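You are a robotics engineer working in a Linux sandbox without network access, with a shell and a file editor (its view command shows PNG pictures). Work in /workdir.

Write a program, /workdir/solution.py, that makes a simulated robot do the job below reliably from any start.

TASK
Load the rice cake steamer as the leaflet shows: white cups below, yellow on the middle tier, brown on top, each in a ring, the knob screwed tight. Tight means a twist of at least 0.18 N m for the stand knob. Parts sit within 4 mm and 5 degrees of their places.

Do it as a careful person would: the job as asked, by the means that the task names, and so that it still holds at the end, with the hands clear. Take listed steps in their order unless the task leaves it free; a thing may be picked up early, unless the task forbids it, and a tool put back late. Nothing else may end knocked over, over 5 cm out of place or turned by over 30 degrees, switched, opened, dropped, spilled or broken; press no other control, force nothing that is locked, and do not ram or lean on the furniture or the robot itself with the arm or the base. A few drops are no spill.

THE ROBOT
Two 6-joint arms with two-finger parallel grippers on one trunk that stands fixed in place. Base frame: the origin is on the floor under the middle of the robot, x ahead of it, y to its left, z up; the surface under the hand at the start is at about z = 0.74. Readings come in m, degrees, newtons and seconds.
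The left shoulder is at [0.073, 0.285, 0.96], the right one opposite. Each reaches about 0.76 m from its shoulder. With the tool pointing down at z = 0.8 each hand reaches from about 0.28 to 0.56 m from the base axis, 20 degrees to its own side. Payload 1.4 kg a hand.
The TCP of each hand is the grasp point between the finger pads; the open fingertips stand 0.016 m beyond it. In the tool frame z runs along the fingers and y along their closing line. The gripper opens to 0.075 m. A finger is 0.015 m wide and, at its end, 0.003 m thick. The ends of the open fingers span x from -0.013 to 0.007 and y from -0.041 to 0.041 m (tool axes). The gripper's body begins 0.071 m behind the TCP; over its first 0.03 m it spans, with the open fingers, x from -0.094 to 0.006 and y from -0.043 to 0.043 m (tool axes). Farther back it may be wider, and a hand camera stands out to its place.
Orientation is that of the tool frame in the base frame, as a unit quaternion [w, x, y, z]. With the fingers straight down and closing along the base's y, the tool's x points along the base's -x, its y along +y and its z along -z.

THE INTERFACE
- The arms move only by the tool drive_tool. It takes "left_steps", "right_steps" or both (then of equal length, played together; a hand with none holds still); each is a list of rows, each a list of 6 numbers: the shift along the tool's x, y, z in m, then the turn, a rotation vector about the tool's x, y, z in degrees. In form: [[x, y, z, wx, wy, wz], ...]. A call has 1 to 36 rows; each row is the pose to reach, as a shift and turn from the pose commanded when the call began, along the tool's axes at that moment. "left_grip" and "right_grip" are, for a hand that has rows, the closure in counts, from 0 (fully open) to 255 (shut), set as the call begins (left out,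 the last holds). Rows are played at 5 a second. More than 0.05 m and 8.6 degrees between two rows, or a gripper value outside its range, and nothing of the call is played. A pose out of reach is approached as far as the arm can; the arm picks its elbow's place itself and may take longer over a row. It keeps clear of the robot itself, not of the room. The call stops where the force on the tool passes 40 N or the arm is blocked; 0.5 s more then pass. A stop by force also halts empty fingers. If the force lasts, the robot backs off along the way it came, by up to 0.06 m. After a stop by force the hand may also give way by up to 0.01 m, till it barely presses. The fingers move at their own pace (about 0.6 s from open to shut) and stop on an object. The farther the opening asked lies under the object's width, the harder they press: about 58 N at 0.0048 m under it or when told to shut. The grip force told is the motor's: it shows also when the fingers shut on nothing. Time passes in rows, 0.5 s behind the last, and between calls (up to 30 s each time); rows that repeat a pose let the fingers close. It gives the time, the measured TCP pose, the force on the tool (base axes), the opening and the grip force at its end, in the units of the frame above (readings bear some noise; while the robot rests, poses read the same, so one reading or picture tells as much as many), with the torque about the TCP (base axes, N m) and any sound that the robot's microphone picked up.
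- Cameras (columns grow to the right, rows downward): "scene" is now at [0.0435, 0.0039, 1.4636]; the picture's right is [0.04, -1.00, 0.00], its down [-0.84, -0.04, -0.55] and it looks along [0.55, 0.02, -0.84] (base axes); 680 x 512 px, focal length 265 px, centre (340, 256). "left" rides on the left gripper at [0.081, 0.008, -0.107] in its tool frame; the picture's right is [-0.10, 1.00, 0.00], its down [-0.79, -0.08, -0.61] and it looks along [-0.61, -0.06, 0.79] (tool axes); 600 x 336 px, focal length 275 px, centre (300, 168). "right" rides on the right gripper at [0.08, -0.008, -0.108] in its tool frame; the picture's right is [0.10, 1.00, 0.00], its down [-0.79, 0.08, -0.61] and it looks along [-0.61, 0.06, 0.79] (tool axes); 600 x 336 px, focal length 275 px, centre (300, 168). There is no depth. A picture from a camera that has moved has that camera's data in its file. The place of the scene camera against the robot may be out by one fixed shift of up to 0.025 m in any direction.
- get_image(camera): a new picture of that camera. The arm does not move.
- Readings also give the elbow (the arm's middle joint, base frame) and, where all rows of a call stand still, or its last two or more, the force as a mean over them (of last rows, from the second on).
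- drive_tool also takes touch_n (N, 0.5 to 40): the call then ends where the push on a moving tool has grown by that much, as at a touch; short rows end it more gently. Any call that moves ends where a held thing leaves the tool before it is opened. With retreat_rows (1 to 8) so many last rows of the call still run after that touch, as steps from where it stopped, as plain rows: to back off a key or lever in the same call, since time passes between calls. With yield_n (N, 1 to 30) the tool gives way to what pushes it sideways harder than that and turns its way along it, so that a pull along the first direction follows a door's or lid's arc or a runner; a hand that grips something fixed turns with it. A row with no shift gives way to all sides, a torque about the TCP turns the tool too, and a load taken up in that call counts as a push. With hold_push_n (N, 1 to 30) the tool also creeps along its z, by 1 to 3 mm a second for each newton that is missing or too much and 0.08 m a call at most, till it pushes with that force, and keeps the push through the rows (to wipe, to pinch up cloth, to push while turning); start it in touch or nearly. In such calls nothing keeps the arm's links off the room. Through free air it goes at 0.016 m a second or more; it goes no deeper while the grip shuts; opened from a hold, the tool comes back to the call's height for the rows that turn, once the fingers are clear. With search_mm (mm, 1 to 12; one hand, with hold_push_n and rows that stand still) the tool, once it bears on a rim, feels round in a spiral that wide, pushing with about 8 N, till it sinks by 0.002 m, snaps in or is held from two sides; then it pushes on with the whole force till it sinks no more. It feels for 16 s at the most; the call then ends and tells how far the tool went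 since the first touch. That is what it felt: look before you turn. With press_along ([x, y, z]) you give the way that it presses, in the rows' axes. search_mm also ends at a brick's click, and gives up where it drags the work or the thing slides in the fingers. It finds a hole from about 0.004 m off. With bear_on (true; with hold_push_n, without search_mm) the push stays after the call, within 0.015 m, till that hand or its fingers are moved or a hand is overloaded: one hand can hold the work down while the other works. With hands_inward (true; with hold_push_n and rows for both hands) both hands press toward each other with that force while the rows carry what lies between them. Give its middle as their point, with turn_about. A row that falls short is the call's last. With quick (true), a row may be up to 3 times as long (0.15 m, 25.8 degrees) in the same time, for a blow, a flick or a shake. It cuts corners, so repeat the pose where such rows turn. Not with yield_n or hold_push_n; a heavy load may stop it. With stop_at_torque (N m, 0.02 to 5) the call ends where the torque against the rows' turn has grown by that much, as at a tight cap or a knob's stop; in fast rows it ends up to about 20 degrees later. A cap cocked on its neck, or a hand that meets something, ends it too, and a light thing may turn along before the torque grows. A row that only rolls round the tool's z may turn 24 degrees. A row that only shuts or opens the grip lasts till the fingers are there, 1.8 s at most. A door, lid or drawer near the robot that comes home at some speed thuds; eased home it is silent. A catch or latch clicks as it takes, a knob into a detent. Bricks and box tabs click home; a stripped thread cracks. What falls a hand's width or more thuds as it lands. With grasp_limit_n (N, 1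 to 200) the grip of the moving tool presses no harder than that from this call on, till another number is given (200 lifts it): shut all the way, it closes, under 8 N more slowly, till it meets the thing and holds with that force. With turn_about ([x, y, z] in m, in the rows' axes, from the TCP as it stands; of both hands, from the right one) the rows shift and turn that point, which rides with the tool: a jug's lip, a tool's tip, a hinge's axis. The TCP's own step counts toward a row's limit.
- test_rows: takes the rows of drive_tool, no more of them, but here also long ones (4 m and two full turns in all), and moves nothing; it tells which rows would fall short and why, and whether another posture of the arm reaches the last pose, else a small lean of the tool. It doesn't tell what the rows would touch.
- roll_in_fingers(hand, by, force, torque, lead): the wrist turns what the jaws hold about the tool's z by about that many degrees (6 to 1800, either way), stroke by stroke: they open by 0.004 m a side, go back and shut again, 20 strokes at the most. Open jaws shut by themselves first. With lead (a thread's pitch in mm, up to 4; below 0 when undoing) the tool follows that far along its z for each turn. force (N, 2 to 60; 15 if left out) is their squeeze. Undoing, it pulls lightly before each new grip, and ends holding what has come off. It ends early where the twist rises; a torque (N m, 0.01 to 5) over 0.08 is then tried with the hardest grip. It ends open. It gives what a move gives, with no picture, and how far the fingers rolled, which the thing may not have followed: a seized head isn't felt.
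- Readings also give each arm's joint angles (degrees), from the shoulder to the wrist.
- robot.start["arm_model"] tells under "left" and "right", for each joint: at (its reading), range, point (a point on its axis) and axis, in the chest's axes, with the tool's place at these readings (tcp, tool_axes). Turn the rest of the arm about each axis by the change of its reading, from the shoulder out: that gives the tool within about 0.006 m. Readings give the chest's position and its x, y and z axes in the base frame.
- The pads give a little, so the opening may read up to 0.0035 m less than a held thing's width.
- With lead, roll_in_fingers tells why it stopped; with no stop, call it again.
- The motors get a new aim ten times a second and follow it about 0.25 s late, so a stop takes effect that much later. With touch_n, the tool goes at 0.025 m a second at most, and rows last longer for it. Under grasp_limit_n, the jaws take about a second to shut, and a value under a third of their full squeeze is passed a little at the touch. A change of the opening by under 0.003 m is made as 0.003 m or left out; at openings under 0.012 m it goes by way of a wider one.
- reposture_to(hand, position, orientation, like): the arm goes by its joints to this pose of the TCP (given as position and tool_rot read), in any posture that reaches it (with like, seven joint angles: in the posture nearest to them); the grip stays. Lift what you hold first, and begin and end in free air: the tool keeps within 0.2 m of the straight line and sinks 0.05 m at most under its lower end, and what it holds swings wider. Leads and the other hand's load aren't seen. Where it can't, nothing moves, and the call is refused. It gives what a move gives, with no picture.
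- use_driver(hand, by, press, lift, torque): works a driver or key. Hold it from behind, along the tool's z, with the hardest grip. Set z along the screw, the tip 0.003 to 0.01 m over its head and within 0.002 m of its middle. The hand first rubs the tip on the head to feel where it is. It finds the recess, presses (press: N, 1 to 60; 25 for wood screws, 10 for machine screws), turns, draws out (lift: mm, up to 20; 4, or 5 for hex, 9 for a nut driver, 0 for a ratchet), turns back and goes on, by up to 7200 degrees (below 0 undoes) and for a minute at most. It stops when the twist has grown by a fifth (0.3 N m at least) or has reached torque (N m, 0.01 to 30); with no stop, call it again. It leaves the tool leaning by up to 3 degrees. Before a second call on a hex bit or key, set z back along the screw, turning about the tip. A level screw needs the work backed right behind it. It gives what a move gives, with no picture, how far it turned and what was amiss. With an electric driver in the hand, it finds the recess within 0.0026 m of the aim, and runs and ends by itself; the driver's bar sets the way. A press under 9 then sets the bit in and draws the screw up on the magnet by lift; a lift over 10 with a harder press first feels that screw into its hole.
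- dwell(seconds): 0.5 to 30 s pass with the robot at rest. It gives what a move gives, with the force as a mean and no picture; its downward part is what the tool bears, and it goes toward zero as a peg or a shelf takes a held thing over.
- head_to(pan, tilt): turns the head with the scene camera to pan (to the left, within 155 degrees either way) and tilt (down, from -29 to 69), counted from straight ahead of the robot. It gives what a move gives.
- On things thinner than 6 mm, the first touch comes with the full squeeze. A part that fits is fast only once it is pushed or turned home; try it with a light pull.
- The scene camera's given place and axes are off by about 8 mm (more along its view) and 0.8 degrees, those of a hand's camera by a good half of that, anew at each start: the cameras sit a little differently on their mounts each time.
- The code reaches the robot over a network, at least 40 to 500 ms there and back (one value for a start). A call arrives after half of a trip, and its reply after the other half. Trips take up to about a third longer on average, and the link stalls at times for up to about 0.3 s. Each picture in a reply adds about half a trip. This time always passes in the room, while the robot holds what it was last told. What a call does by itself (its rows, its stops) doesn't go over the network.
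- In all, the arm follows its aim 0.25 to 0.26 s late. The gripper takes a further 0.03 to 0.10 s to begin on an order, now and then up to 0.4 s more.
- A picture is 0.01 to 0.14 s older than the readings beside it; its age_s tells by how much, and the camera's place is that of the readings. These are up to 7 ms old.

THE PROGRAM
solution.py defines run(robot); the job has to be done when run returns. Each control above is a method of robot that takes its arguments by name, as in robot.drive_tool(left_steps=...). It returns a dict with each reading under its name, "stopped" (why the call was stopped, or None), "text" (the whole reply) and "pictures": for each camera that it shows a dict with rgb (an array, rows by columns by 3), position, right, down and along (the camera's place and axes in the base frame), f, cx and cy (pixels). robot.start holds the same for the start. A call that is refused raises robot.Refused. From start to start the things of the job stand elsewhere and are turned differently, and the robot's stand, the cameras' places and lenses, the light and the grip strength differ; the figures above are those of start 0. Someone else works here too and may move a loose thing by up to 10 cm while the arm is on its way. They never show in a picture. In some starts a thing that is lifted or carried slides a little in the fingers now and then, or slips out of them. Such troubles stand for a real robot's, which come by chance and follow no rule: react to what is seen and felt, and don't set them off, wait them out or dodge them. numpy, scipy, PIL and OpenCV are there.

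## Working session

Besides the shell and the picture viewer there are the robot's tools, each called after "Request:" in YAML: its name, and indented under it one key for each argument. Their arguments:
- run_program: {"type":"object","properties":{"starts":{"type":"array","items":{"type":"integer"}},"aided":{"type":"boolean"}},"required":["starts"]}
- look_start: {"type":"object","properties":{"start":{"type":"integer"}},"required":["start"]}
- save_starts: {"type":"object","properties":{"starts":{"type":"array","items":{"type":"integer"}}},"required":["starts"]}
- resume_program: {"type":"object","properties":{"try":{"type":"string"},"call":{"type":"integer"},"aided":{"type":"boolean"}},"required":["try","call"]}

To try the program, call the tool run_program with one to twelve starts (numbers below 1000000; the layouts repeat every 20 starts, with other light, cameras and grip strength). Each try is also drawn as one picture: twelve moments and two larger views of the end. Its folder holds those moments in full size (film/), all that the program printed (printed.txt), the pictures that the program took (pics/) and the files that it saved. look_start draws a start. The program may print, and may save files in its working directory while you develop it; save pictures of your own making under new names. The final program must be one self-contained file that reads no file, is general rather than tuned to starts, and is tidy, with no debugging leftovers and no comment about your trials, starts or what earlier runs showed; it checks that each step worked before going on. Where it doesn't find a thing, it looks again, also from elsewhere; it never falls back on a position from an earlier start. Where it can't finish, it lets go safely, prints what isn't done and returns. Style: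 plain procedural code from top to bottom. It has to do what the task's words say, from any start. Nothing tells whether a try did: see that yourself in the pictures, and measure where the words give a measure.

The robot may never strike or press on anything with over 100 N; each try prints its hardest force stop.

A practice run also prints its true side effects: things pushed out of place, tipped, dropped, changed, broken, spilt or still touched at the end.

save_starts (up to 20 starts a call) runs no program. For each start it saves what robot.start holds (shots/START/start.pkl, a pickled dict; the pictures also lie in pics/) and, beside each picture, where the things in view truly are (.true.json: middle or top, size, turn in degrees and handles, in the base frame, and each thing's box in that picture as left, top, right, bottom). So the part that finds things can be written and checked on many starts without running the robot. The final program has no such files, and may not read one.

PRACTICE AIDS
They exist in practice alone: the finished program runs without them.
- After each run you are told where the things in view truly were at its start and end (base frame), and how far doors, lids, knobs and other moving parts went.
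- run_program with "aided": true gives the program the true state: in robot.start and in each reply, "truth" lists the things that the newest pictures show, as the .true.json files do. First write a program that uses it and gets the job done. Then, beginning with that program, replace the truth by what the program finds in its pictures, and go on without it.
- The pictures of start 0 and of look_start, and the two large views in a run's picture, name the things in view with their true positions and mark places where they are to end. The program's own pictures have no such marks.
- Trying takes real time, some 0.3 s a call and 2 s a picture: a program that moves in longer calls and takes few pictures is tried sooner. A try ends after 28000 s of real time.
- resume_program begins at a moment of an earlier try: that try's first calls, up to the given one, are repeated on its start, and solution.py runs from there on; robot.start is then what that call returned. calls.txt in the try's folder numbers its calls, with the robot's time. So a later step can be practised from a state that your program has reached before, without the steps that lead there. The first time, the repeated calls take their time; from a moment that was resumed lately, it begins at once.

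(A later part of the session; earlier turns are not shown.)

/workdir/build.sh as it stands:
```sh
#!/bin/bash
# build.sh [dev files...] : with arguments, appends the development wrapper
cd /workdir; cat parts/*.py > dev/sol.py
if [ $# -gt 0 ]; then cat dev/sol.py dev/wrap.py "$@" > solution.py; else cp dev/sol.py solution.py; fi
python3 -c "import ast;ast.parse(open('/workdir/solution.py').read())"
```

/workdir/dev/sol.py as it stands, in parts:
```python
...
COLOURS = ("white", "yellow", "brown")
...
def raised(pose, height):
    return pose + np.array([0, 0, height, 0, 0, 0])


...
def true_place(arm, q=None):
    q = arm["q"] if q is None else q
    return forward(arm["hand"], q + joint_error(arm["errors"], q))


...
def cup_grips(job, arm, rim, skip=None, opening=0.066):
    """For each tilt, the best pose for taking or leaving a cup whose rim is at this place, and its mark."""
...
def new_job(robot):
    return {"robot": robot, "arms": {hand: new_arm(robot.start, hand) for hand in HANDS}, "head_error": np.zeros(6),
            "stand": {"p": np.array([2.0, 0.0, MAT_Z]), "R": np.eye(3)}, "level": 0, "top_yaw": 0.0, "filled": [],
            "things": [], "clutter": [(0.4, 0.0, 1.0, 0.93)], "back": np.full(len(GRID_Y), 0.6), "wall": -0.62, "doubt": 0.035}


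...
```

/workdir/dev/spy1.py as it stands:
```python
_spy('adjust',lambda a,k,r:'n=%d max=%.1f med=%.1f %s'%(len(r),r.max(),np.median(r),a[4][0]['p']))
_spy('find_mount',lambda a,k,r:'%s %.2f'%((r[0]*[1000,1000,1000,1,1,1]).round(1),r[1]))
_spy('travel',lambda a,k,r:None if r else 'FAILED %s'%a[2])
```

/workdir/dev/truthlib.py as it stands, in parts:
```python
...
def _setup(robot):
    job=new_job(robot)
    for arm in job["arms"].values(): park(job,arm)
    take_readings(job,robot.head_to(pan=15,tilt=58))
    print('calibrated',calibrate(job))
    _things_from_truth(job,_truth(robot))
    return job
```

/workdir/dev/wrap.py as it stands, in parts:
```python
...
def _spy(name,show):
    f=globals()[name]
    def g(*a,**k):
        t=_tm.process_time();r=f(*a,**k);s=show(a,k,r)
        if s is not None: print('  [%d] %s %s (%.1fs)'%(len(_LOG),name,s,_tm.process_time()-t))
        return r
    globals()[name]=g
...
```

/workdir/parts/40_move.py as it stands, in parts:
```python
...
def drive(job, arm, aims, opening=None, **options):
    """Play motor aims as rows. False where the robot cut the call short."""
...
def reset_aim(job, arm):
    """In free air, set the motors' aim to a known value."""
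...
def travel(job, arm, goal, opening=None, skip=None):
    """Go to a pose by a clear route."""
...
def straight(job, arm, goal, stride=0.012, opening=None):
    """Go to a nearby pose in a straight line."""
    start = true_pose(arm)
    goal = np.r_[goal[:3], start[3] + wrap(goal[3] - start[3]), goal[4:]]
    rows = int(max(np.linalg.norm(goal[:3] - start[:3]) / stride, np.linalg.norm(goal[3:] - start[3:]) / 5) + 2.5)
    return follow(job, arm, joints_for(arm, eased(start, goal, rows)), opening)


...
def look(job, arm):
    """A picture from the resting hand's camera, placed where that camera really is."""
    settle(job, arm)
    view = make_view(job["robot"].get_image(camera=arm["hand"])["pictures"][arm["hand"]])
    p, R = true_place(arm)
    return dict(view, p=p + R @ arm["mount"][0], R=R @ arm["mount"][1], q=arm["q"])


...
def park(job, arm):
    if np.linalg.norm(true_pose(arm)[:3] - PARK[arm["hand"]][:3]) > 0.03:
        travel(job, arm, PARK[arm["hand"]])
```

Request:
run_program:
  starts: [1]
  aided: true

```text
start 1: the program ran to its end; ended at 286 s after 127 calls; force stops 0; side effects: none; picture: runs/010_start1/film.png
truly, at the start (base frame, m): steamer stand middle [0.534, 0.192, 0.829], turned -2.0 degrees; white batter cup middle [0.34, -0.09, 0.764], turned 8.0 degrees; white batter cup middle [0.365, 0.046, 0.764], turned 32.0 degrees; white batter cup middle [0.604, -0.035, 0.764], turned 171.0 degrees; white batter cup middle [0.642, -0.144, 0.764], turned 18.0 degrees; steamer tier middle [0.559, 0.404, 0.771], turned -69.0 degrees; yellow batter cup middle [0.427, -0.208, 0.764], turned -5.0 degrees; yellow batter cup middle [0.496, -0.183, 0.764], turned 91.0 degrees; yellow batter cup middle [0.509,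 -0.033, 0.764], turned 171.0 degrees; yellow batter cup middle [0.495, -0.103, 0.764], turned 91.0 degrees; steamer tier middle [0.406, 0.535, 0.771], turned -49.0 degrees; brown batter cup middle [0.342, -0.184, 0.764], turned 18.0 degrees; brown batter cup middle [0.363, 0.167, 0.764], turned 152.0 degrees; brown batter cup middle [0.561, 0.059, 0.764], turned -44.0 degrees; brown batter cup middle [0.398, -0.025, 0.764], turned 91.0 degrees; stand knob middle [0.375, 0.311, 0.762], turned 157.0 degrees
truly, at the end (base frame, m): steamer stand middle [0.534, 0.192, 0.829], turned -2.0 degrees; white batter cup middle [0.34, -0.09, 0.764], turned 8.0 degrees; white batter cup middle [0.365, 0.046, 0.764], turned 32.0 degrees; white batter cup middle [0.604, -0.035, 0.764], turned 171.0 degrees; steamer tier middle [0.559, 0.404, 0.771], turned -69.0 degrees; yellow batter cup middle [0.427, -0.208, 0.764], turned -5.0 degrees; yellow batter cup middle [0.496, -0.183, 0.764], turned 91.0 degrees; yellow batter cup middle [0.509, -0.033, 0.764], turned 171.0 degrees; yellow batter cup middle [0.495, -0.103, 0.764], turned 91.0 degrees; steamer tier middle [0.406, 0.535, 0.771], turned -49.0 degrees; brown batter cup middle [0.342, -0.184, 0.764], turned 18.0 degrees; brown batter cup middle [0.363, 0.167, 0.764], turned 152.0 degrees; brown batter cup middle [0.561, 0.059, 0.764], turned -44.0 degrees; brown batter cup middle [0.398, -0.025, 0.764], turned 91.0 degrees; stand knob middle [0.375, 0.311, 0.762], turned 157.0 degrees; blue prep board middle [0.488, 0.202, 0.745], turned -89.0 degrees
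0.025 0.012 [-0.2 -1.2  0.3] [-0.4 -0.5  0.5] [0.5 1.5 2.1] [-1.2  1.2 -3.9] [-1.1 -1.9 -1.5]
0.025 0.004 [-0.5 -1.3 -1.2] [-0.1 -0.   3.4] [ 1.   1.6 -0.6] [-2.2  0.5 -1.7] [ 1.5 -0.6  2.8]
0.012 0.004 [-1.5 -1.1 -1.3] [ 1.9 -0.5  3.4] [0.1 1.6 0.2] [-3.2  0.1 -3.9] [ 2.7 -0.1  3.3]
lag [[-0.28, -0.8, -0.87, -0.48, -0.7, -0.65], [0.3, 0.87, 0.85, 0.55, 0.7, 0.67]] [ 0.    1.12  0.89 -0.54 -0.31  0.39] read [-0.02 -0.01  0.02 -0.02  0.04  0.01]
0.025 0.012 [ 1.1 -0.4  5.1] [-1.2 -1.3 -3.4] [0.8 0.9 2.6] [-1.4 -0.9 -4.5] [0.1 0.9 3.1]
0.025 0.004 [-2.4  0.9 -4.2] [ 2.3 -0.4  8.4] [-0.5 -0.3 -3.4] [-2.2  1.5 -1.8] [ 2.8 -1.7  4.9]
0.012 0.004 [-1.7 -1.4 -2.3] [0.7 1.  4.2] [0.2 1.1 0.6] [-2.8  0.2 -5.2] [2.3 0.5 5.4]
lag [[-0.26, -0.8, -0.87, -0.63, -0.7, -0.65], [0.3, 0.87, 0.85, 0.55, 0.7, 0.67]] [ 0.06  1.35  0.61 -0.72  0.33 -0.52] read [-0.03  0.02 -0.05  0.04  0.1  -0.03]
0.025 0.012 [-0.7 -0.4 -0.4] [-1.6  0.  -4. ] [1.  0.9 2.9] [-1.2 -0.2 -3.6] [1.6 1.  6.8]
0.025 0.004 [-0.6  0.3 -0.7] [-1.2  0.2 -3.5] [-0.4  0.3 -0.6] [ 2.2 -0.   6. ] [-0.1 -1.3 -3. ]
0.012 0.004 [-1.5 -0.9 -4.8] [1.3 0.3 5.5] [-0.5 -2.  -2.7] [-0.2  2.   0.3] [-2.6 -0.7 -3.6]
lag [[-0.26, -0.8, -0.87, -0.51, -0.81, -0.65], [0.32, 0.87, 0.85, 0.55, 0.7, 0.6]] [ 0.02 -0.34 -0.18 -0.31  0.28  0.54] read [-0.    0.17 -0.32  0.27  0.    0.03]
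0.025 0.012 [-0.6 -0.5 -0. ] [-0.3  0.4  1. ] [-0.3  0.2 -0. ] [-0.1  0.1 -0.4] [ 0.5  0.6 -0. ]
0.025 0.004 [-1.1  0.3  0.4] [ 0.3 -0.2 -0.4] [-0.6 -0.2  0.5] [0.5 0.7 0.1] [-0.2 -0.3  0.2]
0.012 0.004 [-0.8  0.   0.9] [-1.  -0.  -0.3] [-0.5  0.2  0.7] [ 0.3  0.5 -0.5] [ 0.  -0.8 -0.1]
lag [[-0.26, -0.95, -0.87, -0.45, -0.81, -0.61], [0.32, 0.87, 0.8, 0.55, 0.7, 0.6]] [-0.09  1.19  0.44 -0.42  0.34 -0.49] read [ 0.01  0.02 -0.03  0.02 -0.02  0.03]
```

```bash
cd /workdir; cat > dev/e5.py <<'E'
def dev_main(robot):
    job=new_job(robot)
    arm=job['arms']['right'];reset_aim(job,arm);job['clutter']=[]
    rng=np.random.default_rng(0)
    for pose in ([0.45,-0.2,0.86,15,0,0],[0.6,-0.2,0.86,10,25,0],[0.55,-0.15,0.86,125,-10,0]):
        pose=np.array(pose,float)
        travel(job,arm,pose)
        base=arm['q']+np.array([0,-0.4,0.1,0,0,0]);drive(job,arm,[base]*3)
        for j,back,n in ((3,2.5,1),(3,2.5,3),(3,1.6,1),(3,-2.5,2),(2,2.8,2),(4,2.5,2)):
            out=[];oth=[]
            for k in range(5):
                t=base.copy();t[j]+=rng.uniform(-0.7,0.7);u=np.eye(6)[j];q0=arm['q']
                drive(job,arm,[t-back*u]*2+[t-back*u*(1-(i+1)/n) for i in range(n)]+[t]*2)
                out.append(arm['q'][j]-t[j]);oth.append((arm['q']-q0)*(1-u))
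            print(j,back,n,np.round(out,2),'sd %.2f'%np.std(out),'others',np.abs(oth).max(0).round(2))
        base=arm['q']+np.array([0,-0.4,0.1,0,0,0]);drive(job,arm,[base]*3);u=np.eye(6)[1]
        for n in (2,6,2,6):
            q0=arm['q'];drive(job,arm,[base+u*3.5*(i+1)/n for i in range(n)]+[base+3.5*u]*2);d=arm['q']-q0
            drive(job,arm,[base-u*1.5]*3+[base]*2);print('a2',n,d.round(2),(arm['q']-q0).round(2))
E
./build.sh dev/spy1.py dev/e5.py
```

```text
(no output)
```

Request:
run_program:
  starts: [2]
  aided: true

```text
start 2: the program ran to its end; ended at 225 s after 125 calls; force stops 0; side effects: none; picture: runs/011_start2/film.png
truly, at the start (base frame, m): steamer stand middle [0.365, 0.053, 0.829], turned -90.0 degrees; white batter cup middle [0.232, -0.249, 0.764], turned -62.0 degrees; white batter cup middle [0.224, 0.08, 0.764], turned -98.0 degrees; white batter cup middle [0.44, -0.172, 0.764], turned 90.0 degrees; white batter cup middle [0.446, -0.275, 0.764], turned -169.0 degrees; steamer tier middle [0.42, 0.253, 0.771], turned -70.0 degrees; yellow batter cup middle [0.472, -0.363, 0.764], turned -91.0 degrees; yellow batter cup middle [0.345, -0.332, 0.764], turned 90.0 degrees; yellow batter cup middle [0.344, -0.404, 0.754], turned 22.0 degrees; yellow batter cup middle [0.348, -0.228, 0.764], turned 132.0 degrees; steamer tier middle [0.27, 0.388, 0.771], turned -50.0 degrees; brown batter cup middle [0.213, -0.367, 0.764], turned -13.0 degrees; brown batter cup middle [0.316, -0.118, 0.764], turned 178.0 degrees; brown batter cup middle [0.47, -0.093, 0.764], turned 175.0 degrees; brown batter cup middle [0.21, -0.167, 0.764], turned -144.0 degrees; stand knob middle [0.236, 0.182, 0.762], turned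 -102.0 degrees
truly, at the end (base frame, m): steamer stand middle [0.365, 0.053, 0.829], turned -90.0 degrees; white batter cup middle [0.232, -0.249, 0.764], turned -62.0 degrees; white batter cup middle [0.224, 0.08, 0.764], turned -98.0 degrees; white batter cup middle [0.44, -0.172, 0.764], turned 90.0 degrees; white batter cup middle [0.446, -0.275, 0.764], turned -169.0 degrees; steamer tier middle [0.42, 0.253, 0.771], turned -70.0 degrees; yellow batter cup middle [0.472, -0.363, 0.764], turned -91.0 degrees; yellow batter cup middle [0.345, -0.332, 0.764], turned 90.0 degrees; yellow batter cup middle [0.344, -0.404, 0.754], turned 22.0 degrees; yellow batter cup middle [0.348, -0.228, 0.764], turned 132.0 degrees; steamer tier middle [0.27, 0.388, 0.771], turned -50.0 degrees; brown batter cup middle [0.213, -0.367, 0.764], turned -13.0 degrees; brown batter cup middle [0.316, -0.118, 0.764], turned 178.0 degrees; brown batter cup middle [0.47, -0.093, 0.764], turned 175.0 degrees; brown batter cup middle [0.21, -0.167, 0.764], turned -144.0 degrees; stand knob middle [0.236, 0.182, 0.762], turned -102.0 degrees
 -1.09 -0.85] sd 0.17 others [0.1  0.03 0.48 0.   0.04 0.09]
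3 2.5 3 [-0.74 -0.84 -0.75 -0.79 -0.29] sd 0.20 others [0.07 0.05 0.11 0.   0.01 0.1 ]
3 1.6 1 [-0.53 -0.5  -0.86 -0.77 -0.92] sd 0.17 others [0.07 0.05 0.22 0.   0.03 0.1 ]
3 -2.5 2 [0.66 0.27 0.15 0.25 0.09] sd 0.20 others [0.11 0.05 0.08 0.   0.1  0.09]
2 2.8 2 [-0.76 -0.16 -0.95 -0.16 -0.19] sd 0.34 others [0.2  0.09 0.   0.09 0.02 0.1 ]
4 2.5 2 [-0.52 -0.7  -0.58 -0.56 -0.63] sd 0.06 others [0.1  0.03 0.12 0.12 0.   0.1 ]
a2 2 [ 0.02  1.69  0.39 -0.11  0.01  0.1 ] [-0.01  0.16  0.22  0.09 -0.    0.  ]
a2 6 [ 0.    1.27  0.08 -0.2   0.    0.1 ] [ 0.01 -1.1   0.4  -0.3   0.01  0.1 ]
a2 2 [ 0.    2.42  0.17 -0.15  0.   -0.  ] [ 0.07 -0.34  0.4   0.03 -0.01 -0.1 ]
a2 6 [-0.08  3.2  -0.17  0.03  0.01  0.1 ] [-0.13  1.62 -1.22  0.26 -0.01  0.1 ]
3 2.5 1 [-0.88 -0.38 -0.5  -0.8  -0.88] sd 0.21 others [0.04 0.08 0.79 0.   0.02 0.01]
3 2.5 3 [-0.67 -1.17 -0.61 -1.27 -0.14] sd 0.41 others [0.04 0.15 0.54 0.   0.02 0.  ]
3 1.6 1 [-0.68 -0.68 -0.55 -0.47 -0.53] sd 0.08 others [0.05 0.07 0.26 0.   0.02 0.01]
3 -2.5 2 [0.83 0.67 1.19 0.67 0.77] sd 0.19 others [0.03 0.1  0.21 0.   0.02 0.01]
2 2.8 2 [ 0.87 -0.86 -0.82  0.12 -0.91] sd 0.71 others [0.11 0.26 0.   1.36 0.11 0.  ]
4 2.5 2 [-0.61 -0.65 -0.6  -0.43 -0.56] sd 0.07 others [0.07 0.05 0.51 0.09 0.   0.01]
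a2 2 [-0.08  1.51  0.27 -0.34  0.01 -0.  ] [ 0.11  0.84 -0.68 -0.1   0.   -0.  ]
a2 6 [-0.1   1.16  0.3  -0.18 -0.    0.  ] [-0.22 -1.2   1.38 -0.32 -0.01  0.  ]
a2 2 [ 0.1   1.53  0.32 -0.24  0.   -0.  ] [ 0.12 -0.5   0.39 -0.11  0.01 -0.  ]
a2 6 [ 0.    2.14  0.11 -0.26 -0.    0.  ] [-0.09 -0.11 -0.36  0.06  0.   -0.  ]
3 2.5 1 [-0.02 -0.13 -0.35 -0.47  0.05] sd 0.20 others [0.06 0.09 0.3  0.   0.01 0.01]
3 2.5 3 [-0.52 -0.33 -0.79 -0.6  -0.02] sd 0.26 others [0.09 0.11 0.5  0.   0.02 0.1 ]
3 1.6 1 [-0.4  -0.13 -0.06 -0.1   0.02] sd 0.14 others [0.02 0.07 0.59 0.   0.02 0.1 ]
3 -2.5 2 [0.53 0.49 0.71 0.84 0.47] sd 0.14 others [0.1  0.11 0.33 0.   0.03 0.1 ]
2 2.8 2 [-0.92 -0.78 -0.48 -0.11 -1.23] sd 0.38 others [0.2  0.12 0.   0.22 0.03 0.11]
4 2.5 2 [-0.53 -0.5  -0.79 -0.86 -0.83] sd 0.16 others [0.14 0.13 1.02 0.28 0.   0.1 ]
a2 2 [ 0.01  1.91  0.3  -0.2   0.1   0.  ] [-0.13 -0.    0.59 -0.21  0.09  0.1 ]
a2 6 [ 0.11  1.47  0.26 -0.11  0.   -0.12] [ 0.16 -0.65 -0.04  0.03 -0.07 -0.11]
a2 2 [ 0.04  2.41 -0.07 -0.03  0.1   0.01] [ 0.02  0.29 -0.45  0.15  0.    0.01]
a2 6 [-0.02  2.07  0.68 -0.31  0.09  0.  ] [-0.22  0.61 -0.18  0.08  0.08  0.08]
```

```bash
cd /workdir; cat > dev/e4.py <<'E'
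def dev_main(robot):
    job=_setup(robot)
    rng=np.random.default_rng(int(job['stand']['p'][0]*1e6))
    arm=job['arms']['right'];tags=job['tags']={}
    for t in job['things']:
        if t.get('tilt'):
            P,m=cup_grips(job,arm,t['p'],t)
            if m.max()>0 and travel(job,arm,raised(P[m.argmax()],0.045)): look(job,arm);tags[len(_LOG)-1]=('tilted',t)
    for colour in COLOURS:
        cups=[t for t in job['things'] if t.get('colour')==colour and not t['tilt']]
        opts=[(t,P[i]) for t in cups for P,m in [cup_grips(job,arm,t['p'],t)] for i in np.flatnonzero(m>0.6)]
        if not opts: continue
        t,pose=opts[rng.integers(len(opts))]
        if not travel(job,arm,raised(pose,0.045),opening=0.07): continue
        look(job,arm);tags[len(_LOG)-1]=('hover',t)
        straight(job,arm,pose)
        drive(job,arm,[arm['aim']]*7,opening=0,grasp_limit_n=15)
        p,R=true_place(arm);held=R.T@(t['p']-p),R.T
        straight(job,arm,raised(pose,0.04))
        look(job,arm);tags[len(_LOG)-1]=('held',t,held)
        straight(job,arm,pose)
        drive(job,arm,[arm['aim']]*3,opening=0.07)
        straight(job,arm,raised(pose,0.04))
    park(job,arm)
    knob=[t for t in job['things'] if t['kind']=='knob'][0]
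    arm=job['arms']['left']
    P,m=cup_grips(job,arm,knob['p'],knob)
    if m.max()>0 and travel(job,arm,raised(P[m.argmax()],0.04)): look(job,arm);tags[len(_LOG)-1]=('knob',knob)
    park(job,arm)
E
cat > dev/spy1.py <<'E'
_spy('adjust',lambda a,k,r:'n=%d max=%.1f med=%.1f'%(len(r),r.max(),np.median(r)))
_spy('travel',lambda a,k,r:None if r else 'FAILED %s'%a[2])
E
./build.sh dev/spy1.py dev/truthlib.py dev/e4.py
```

```text
(no output)
```

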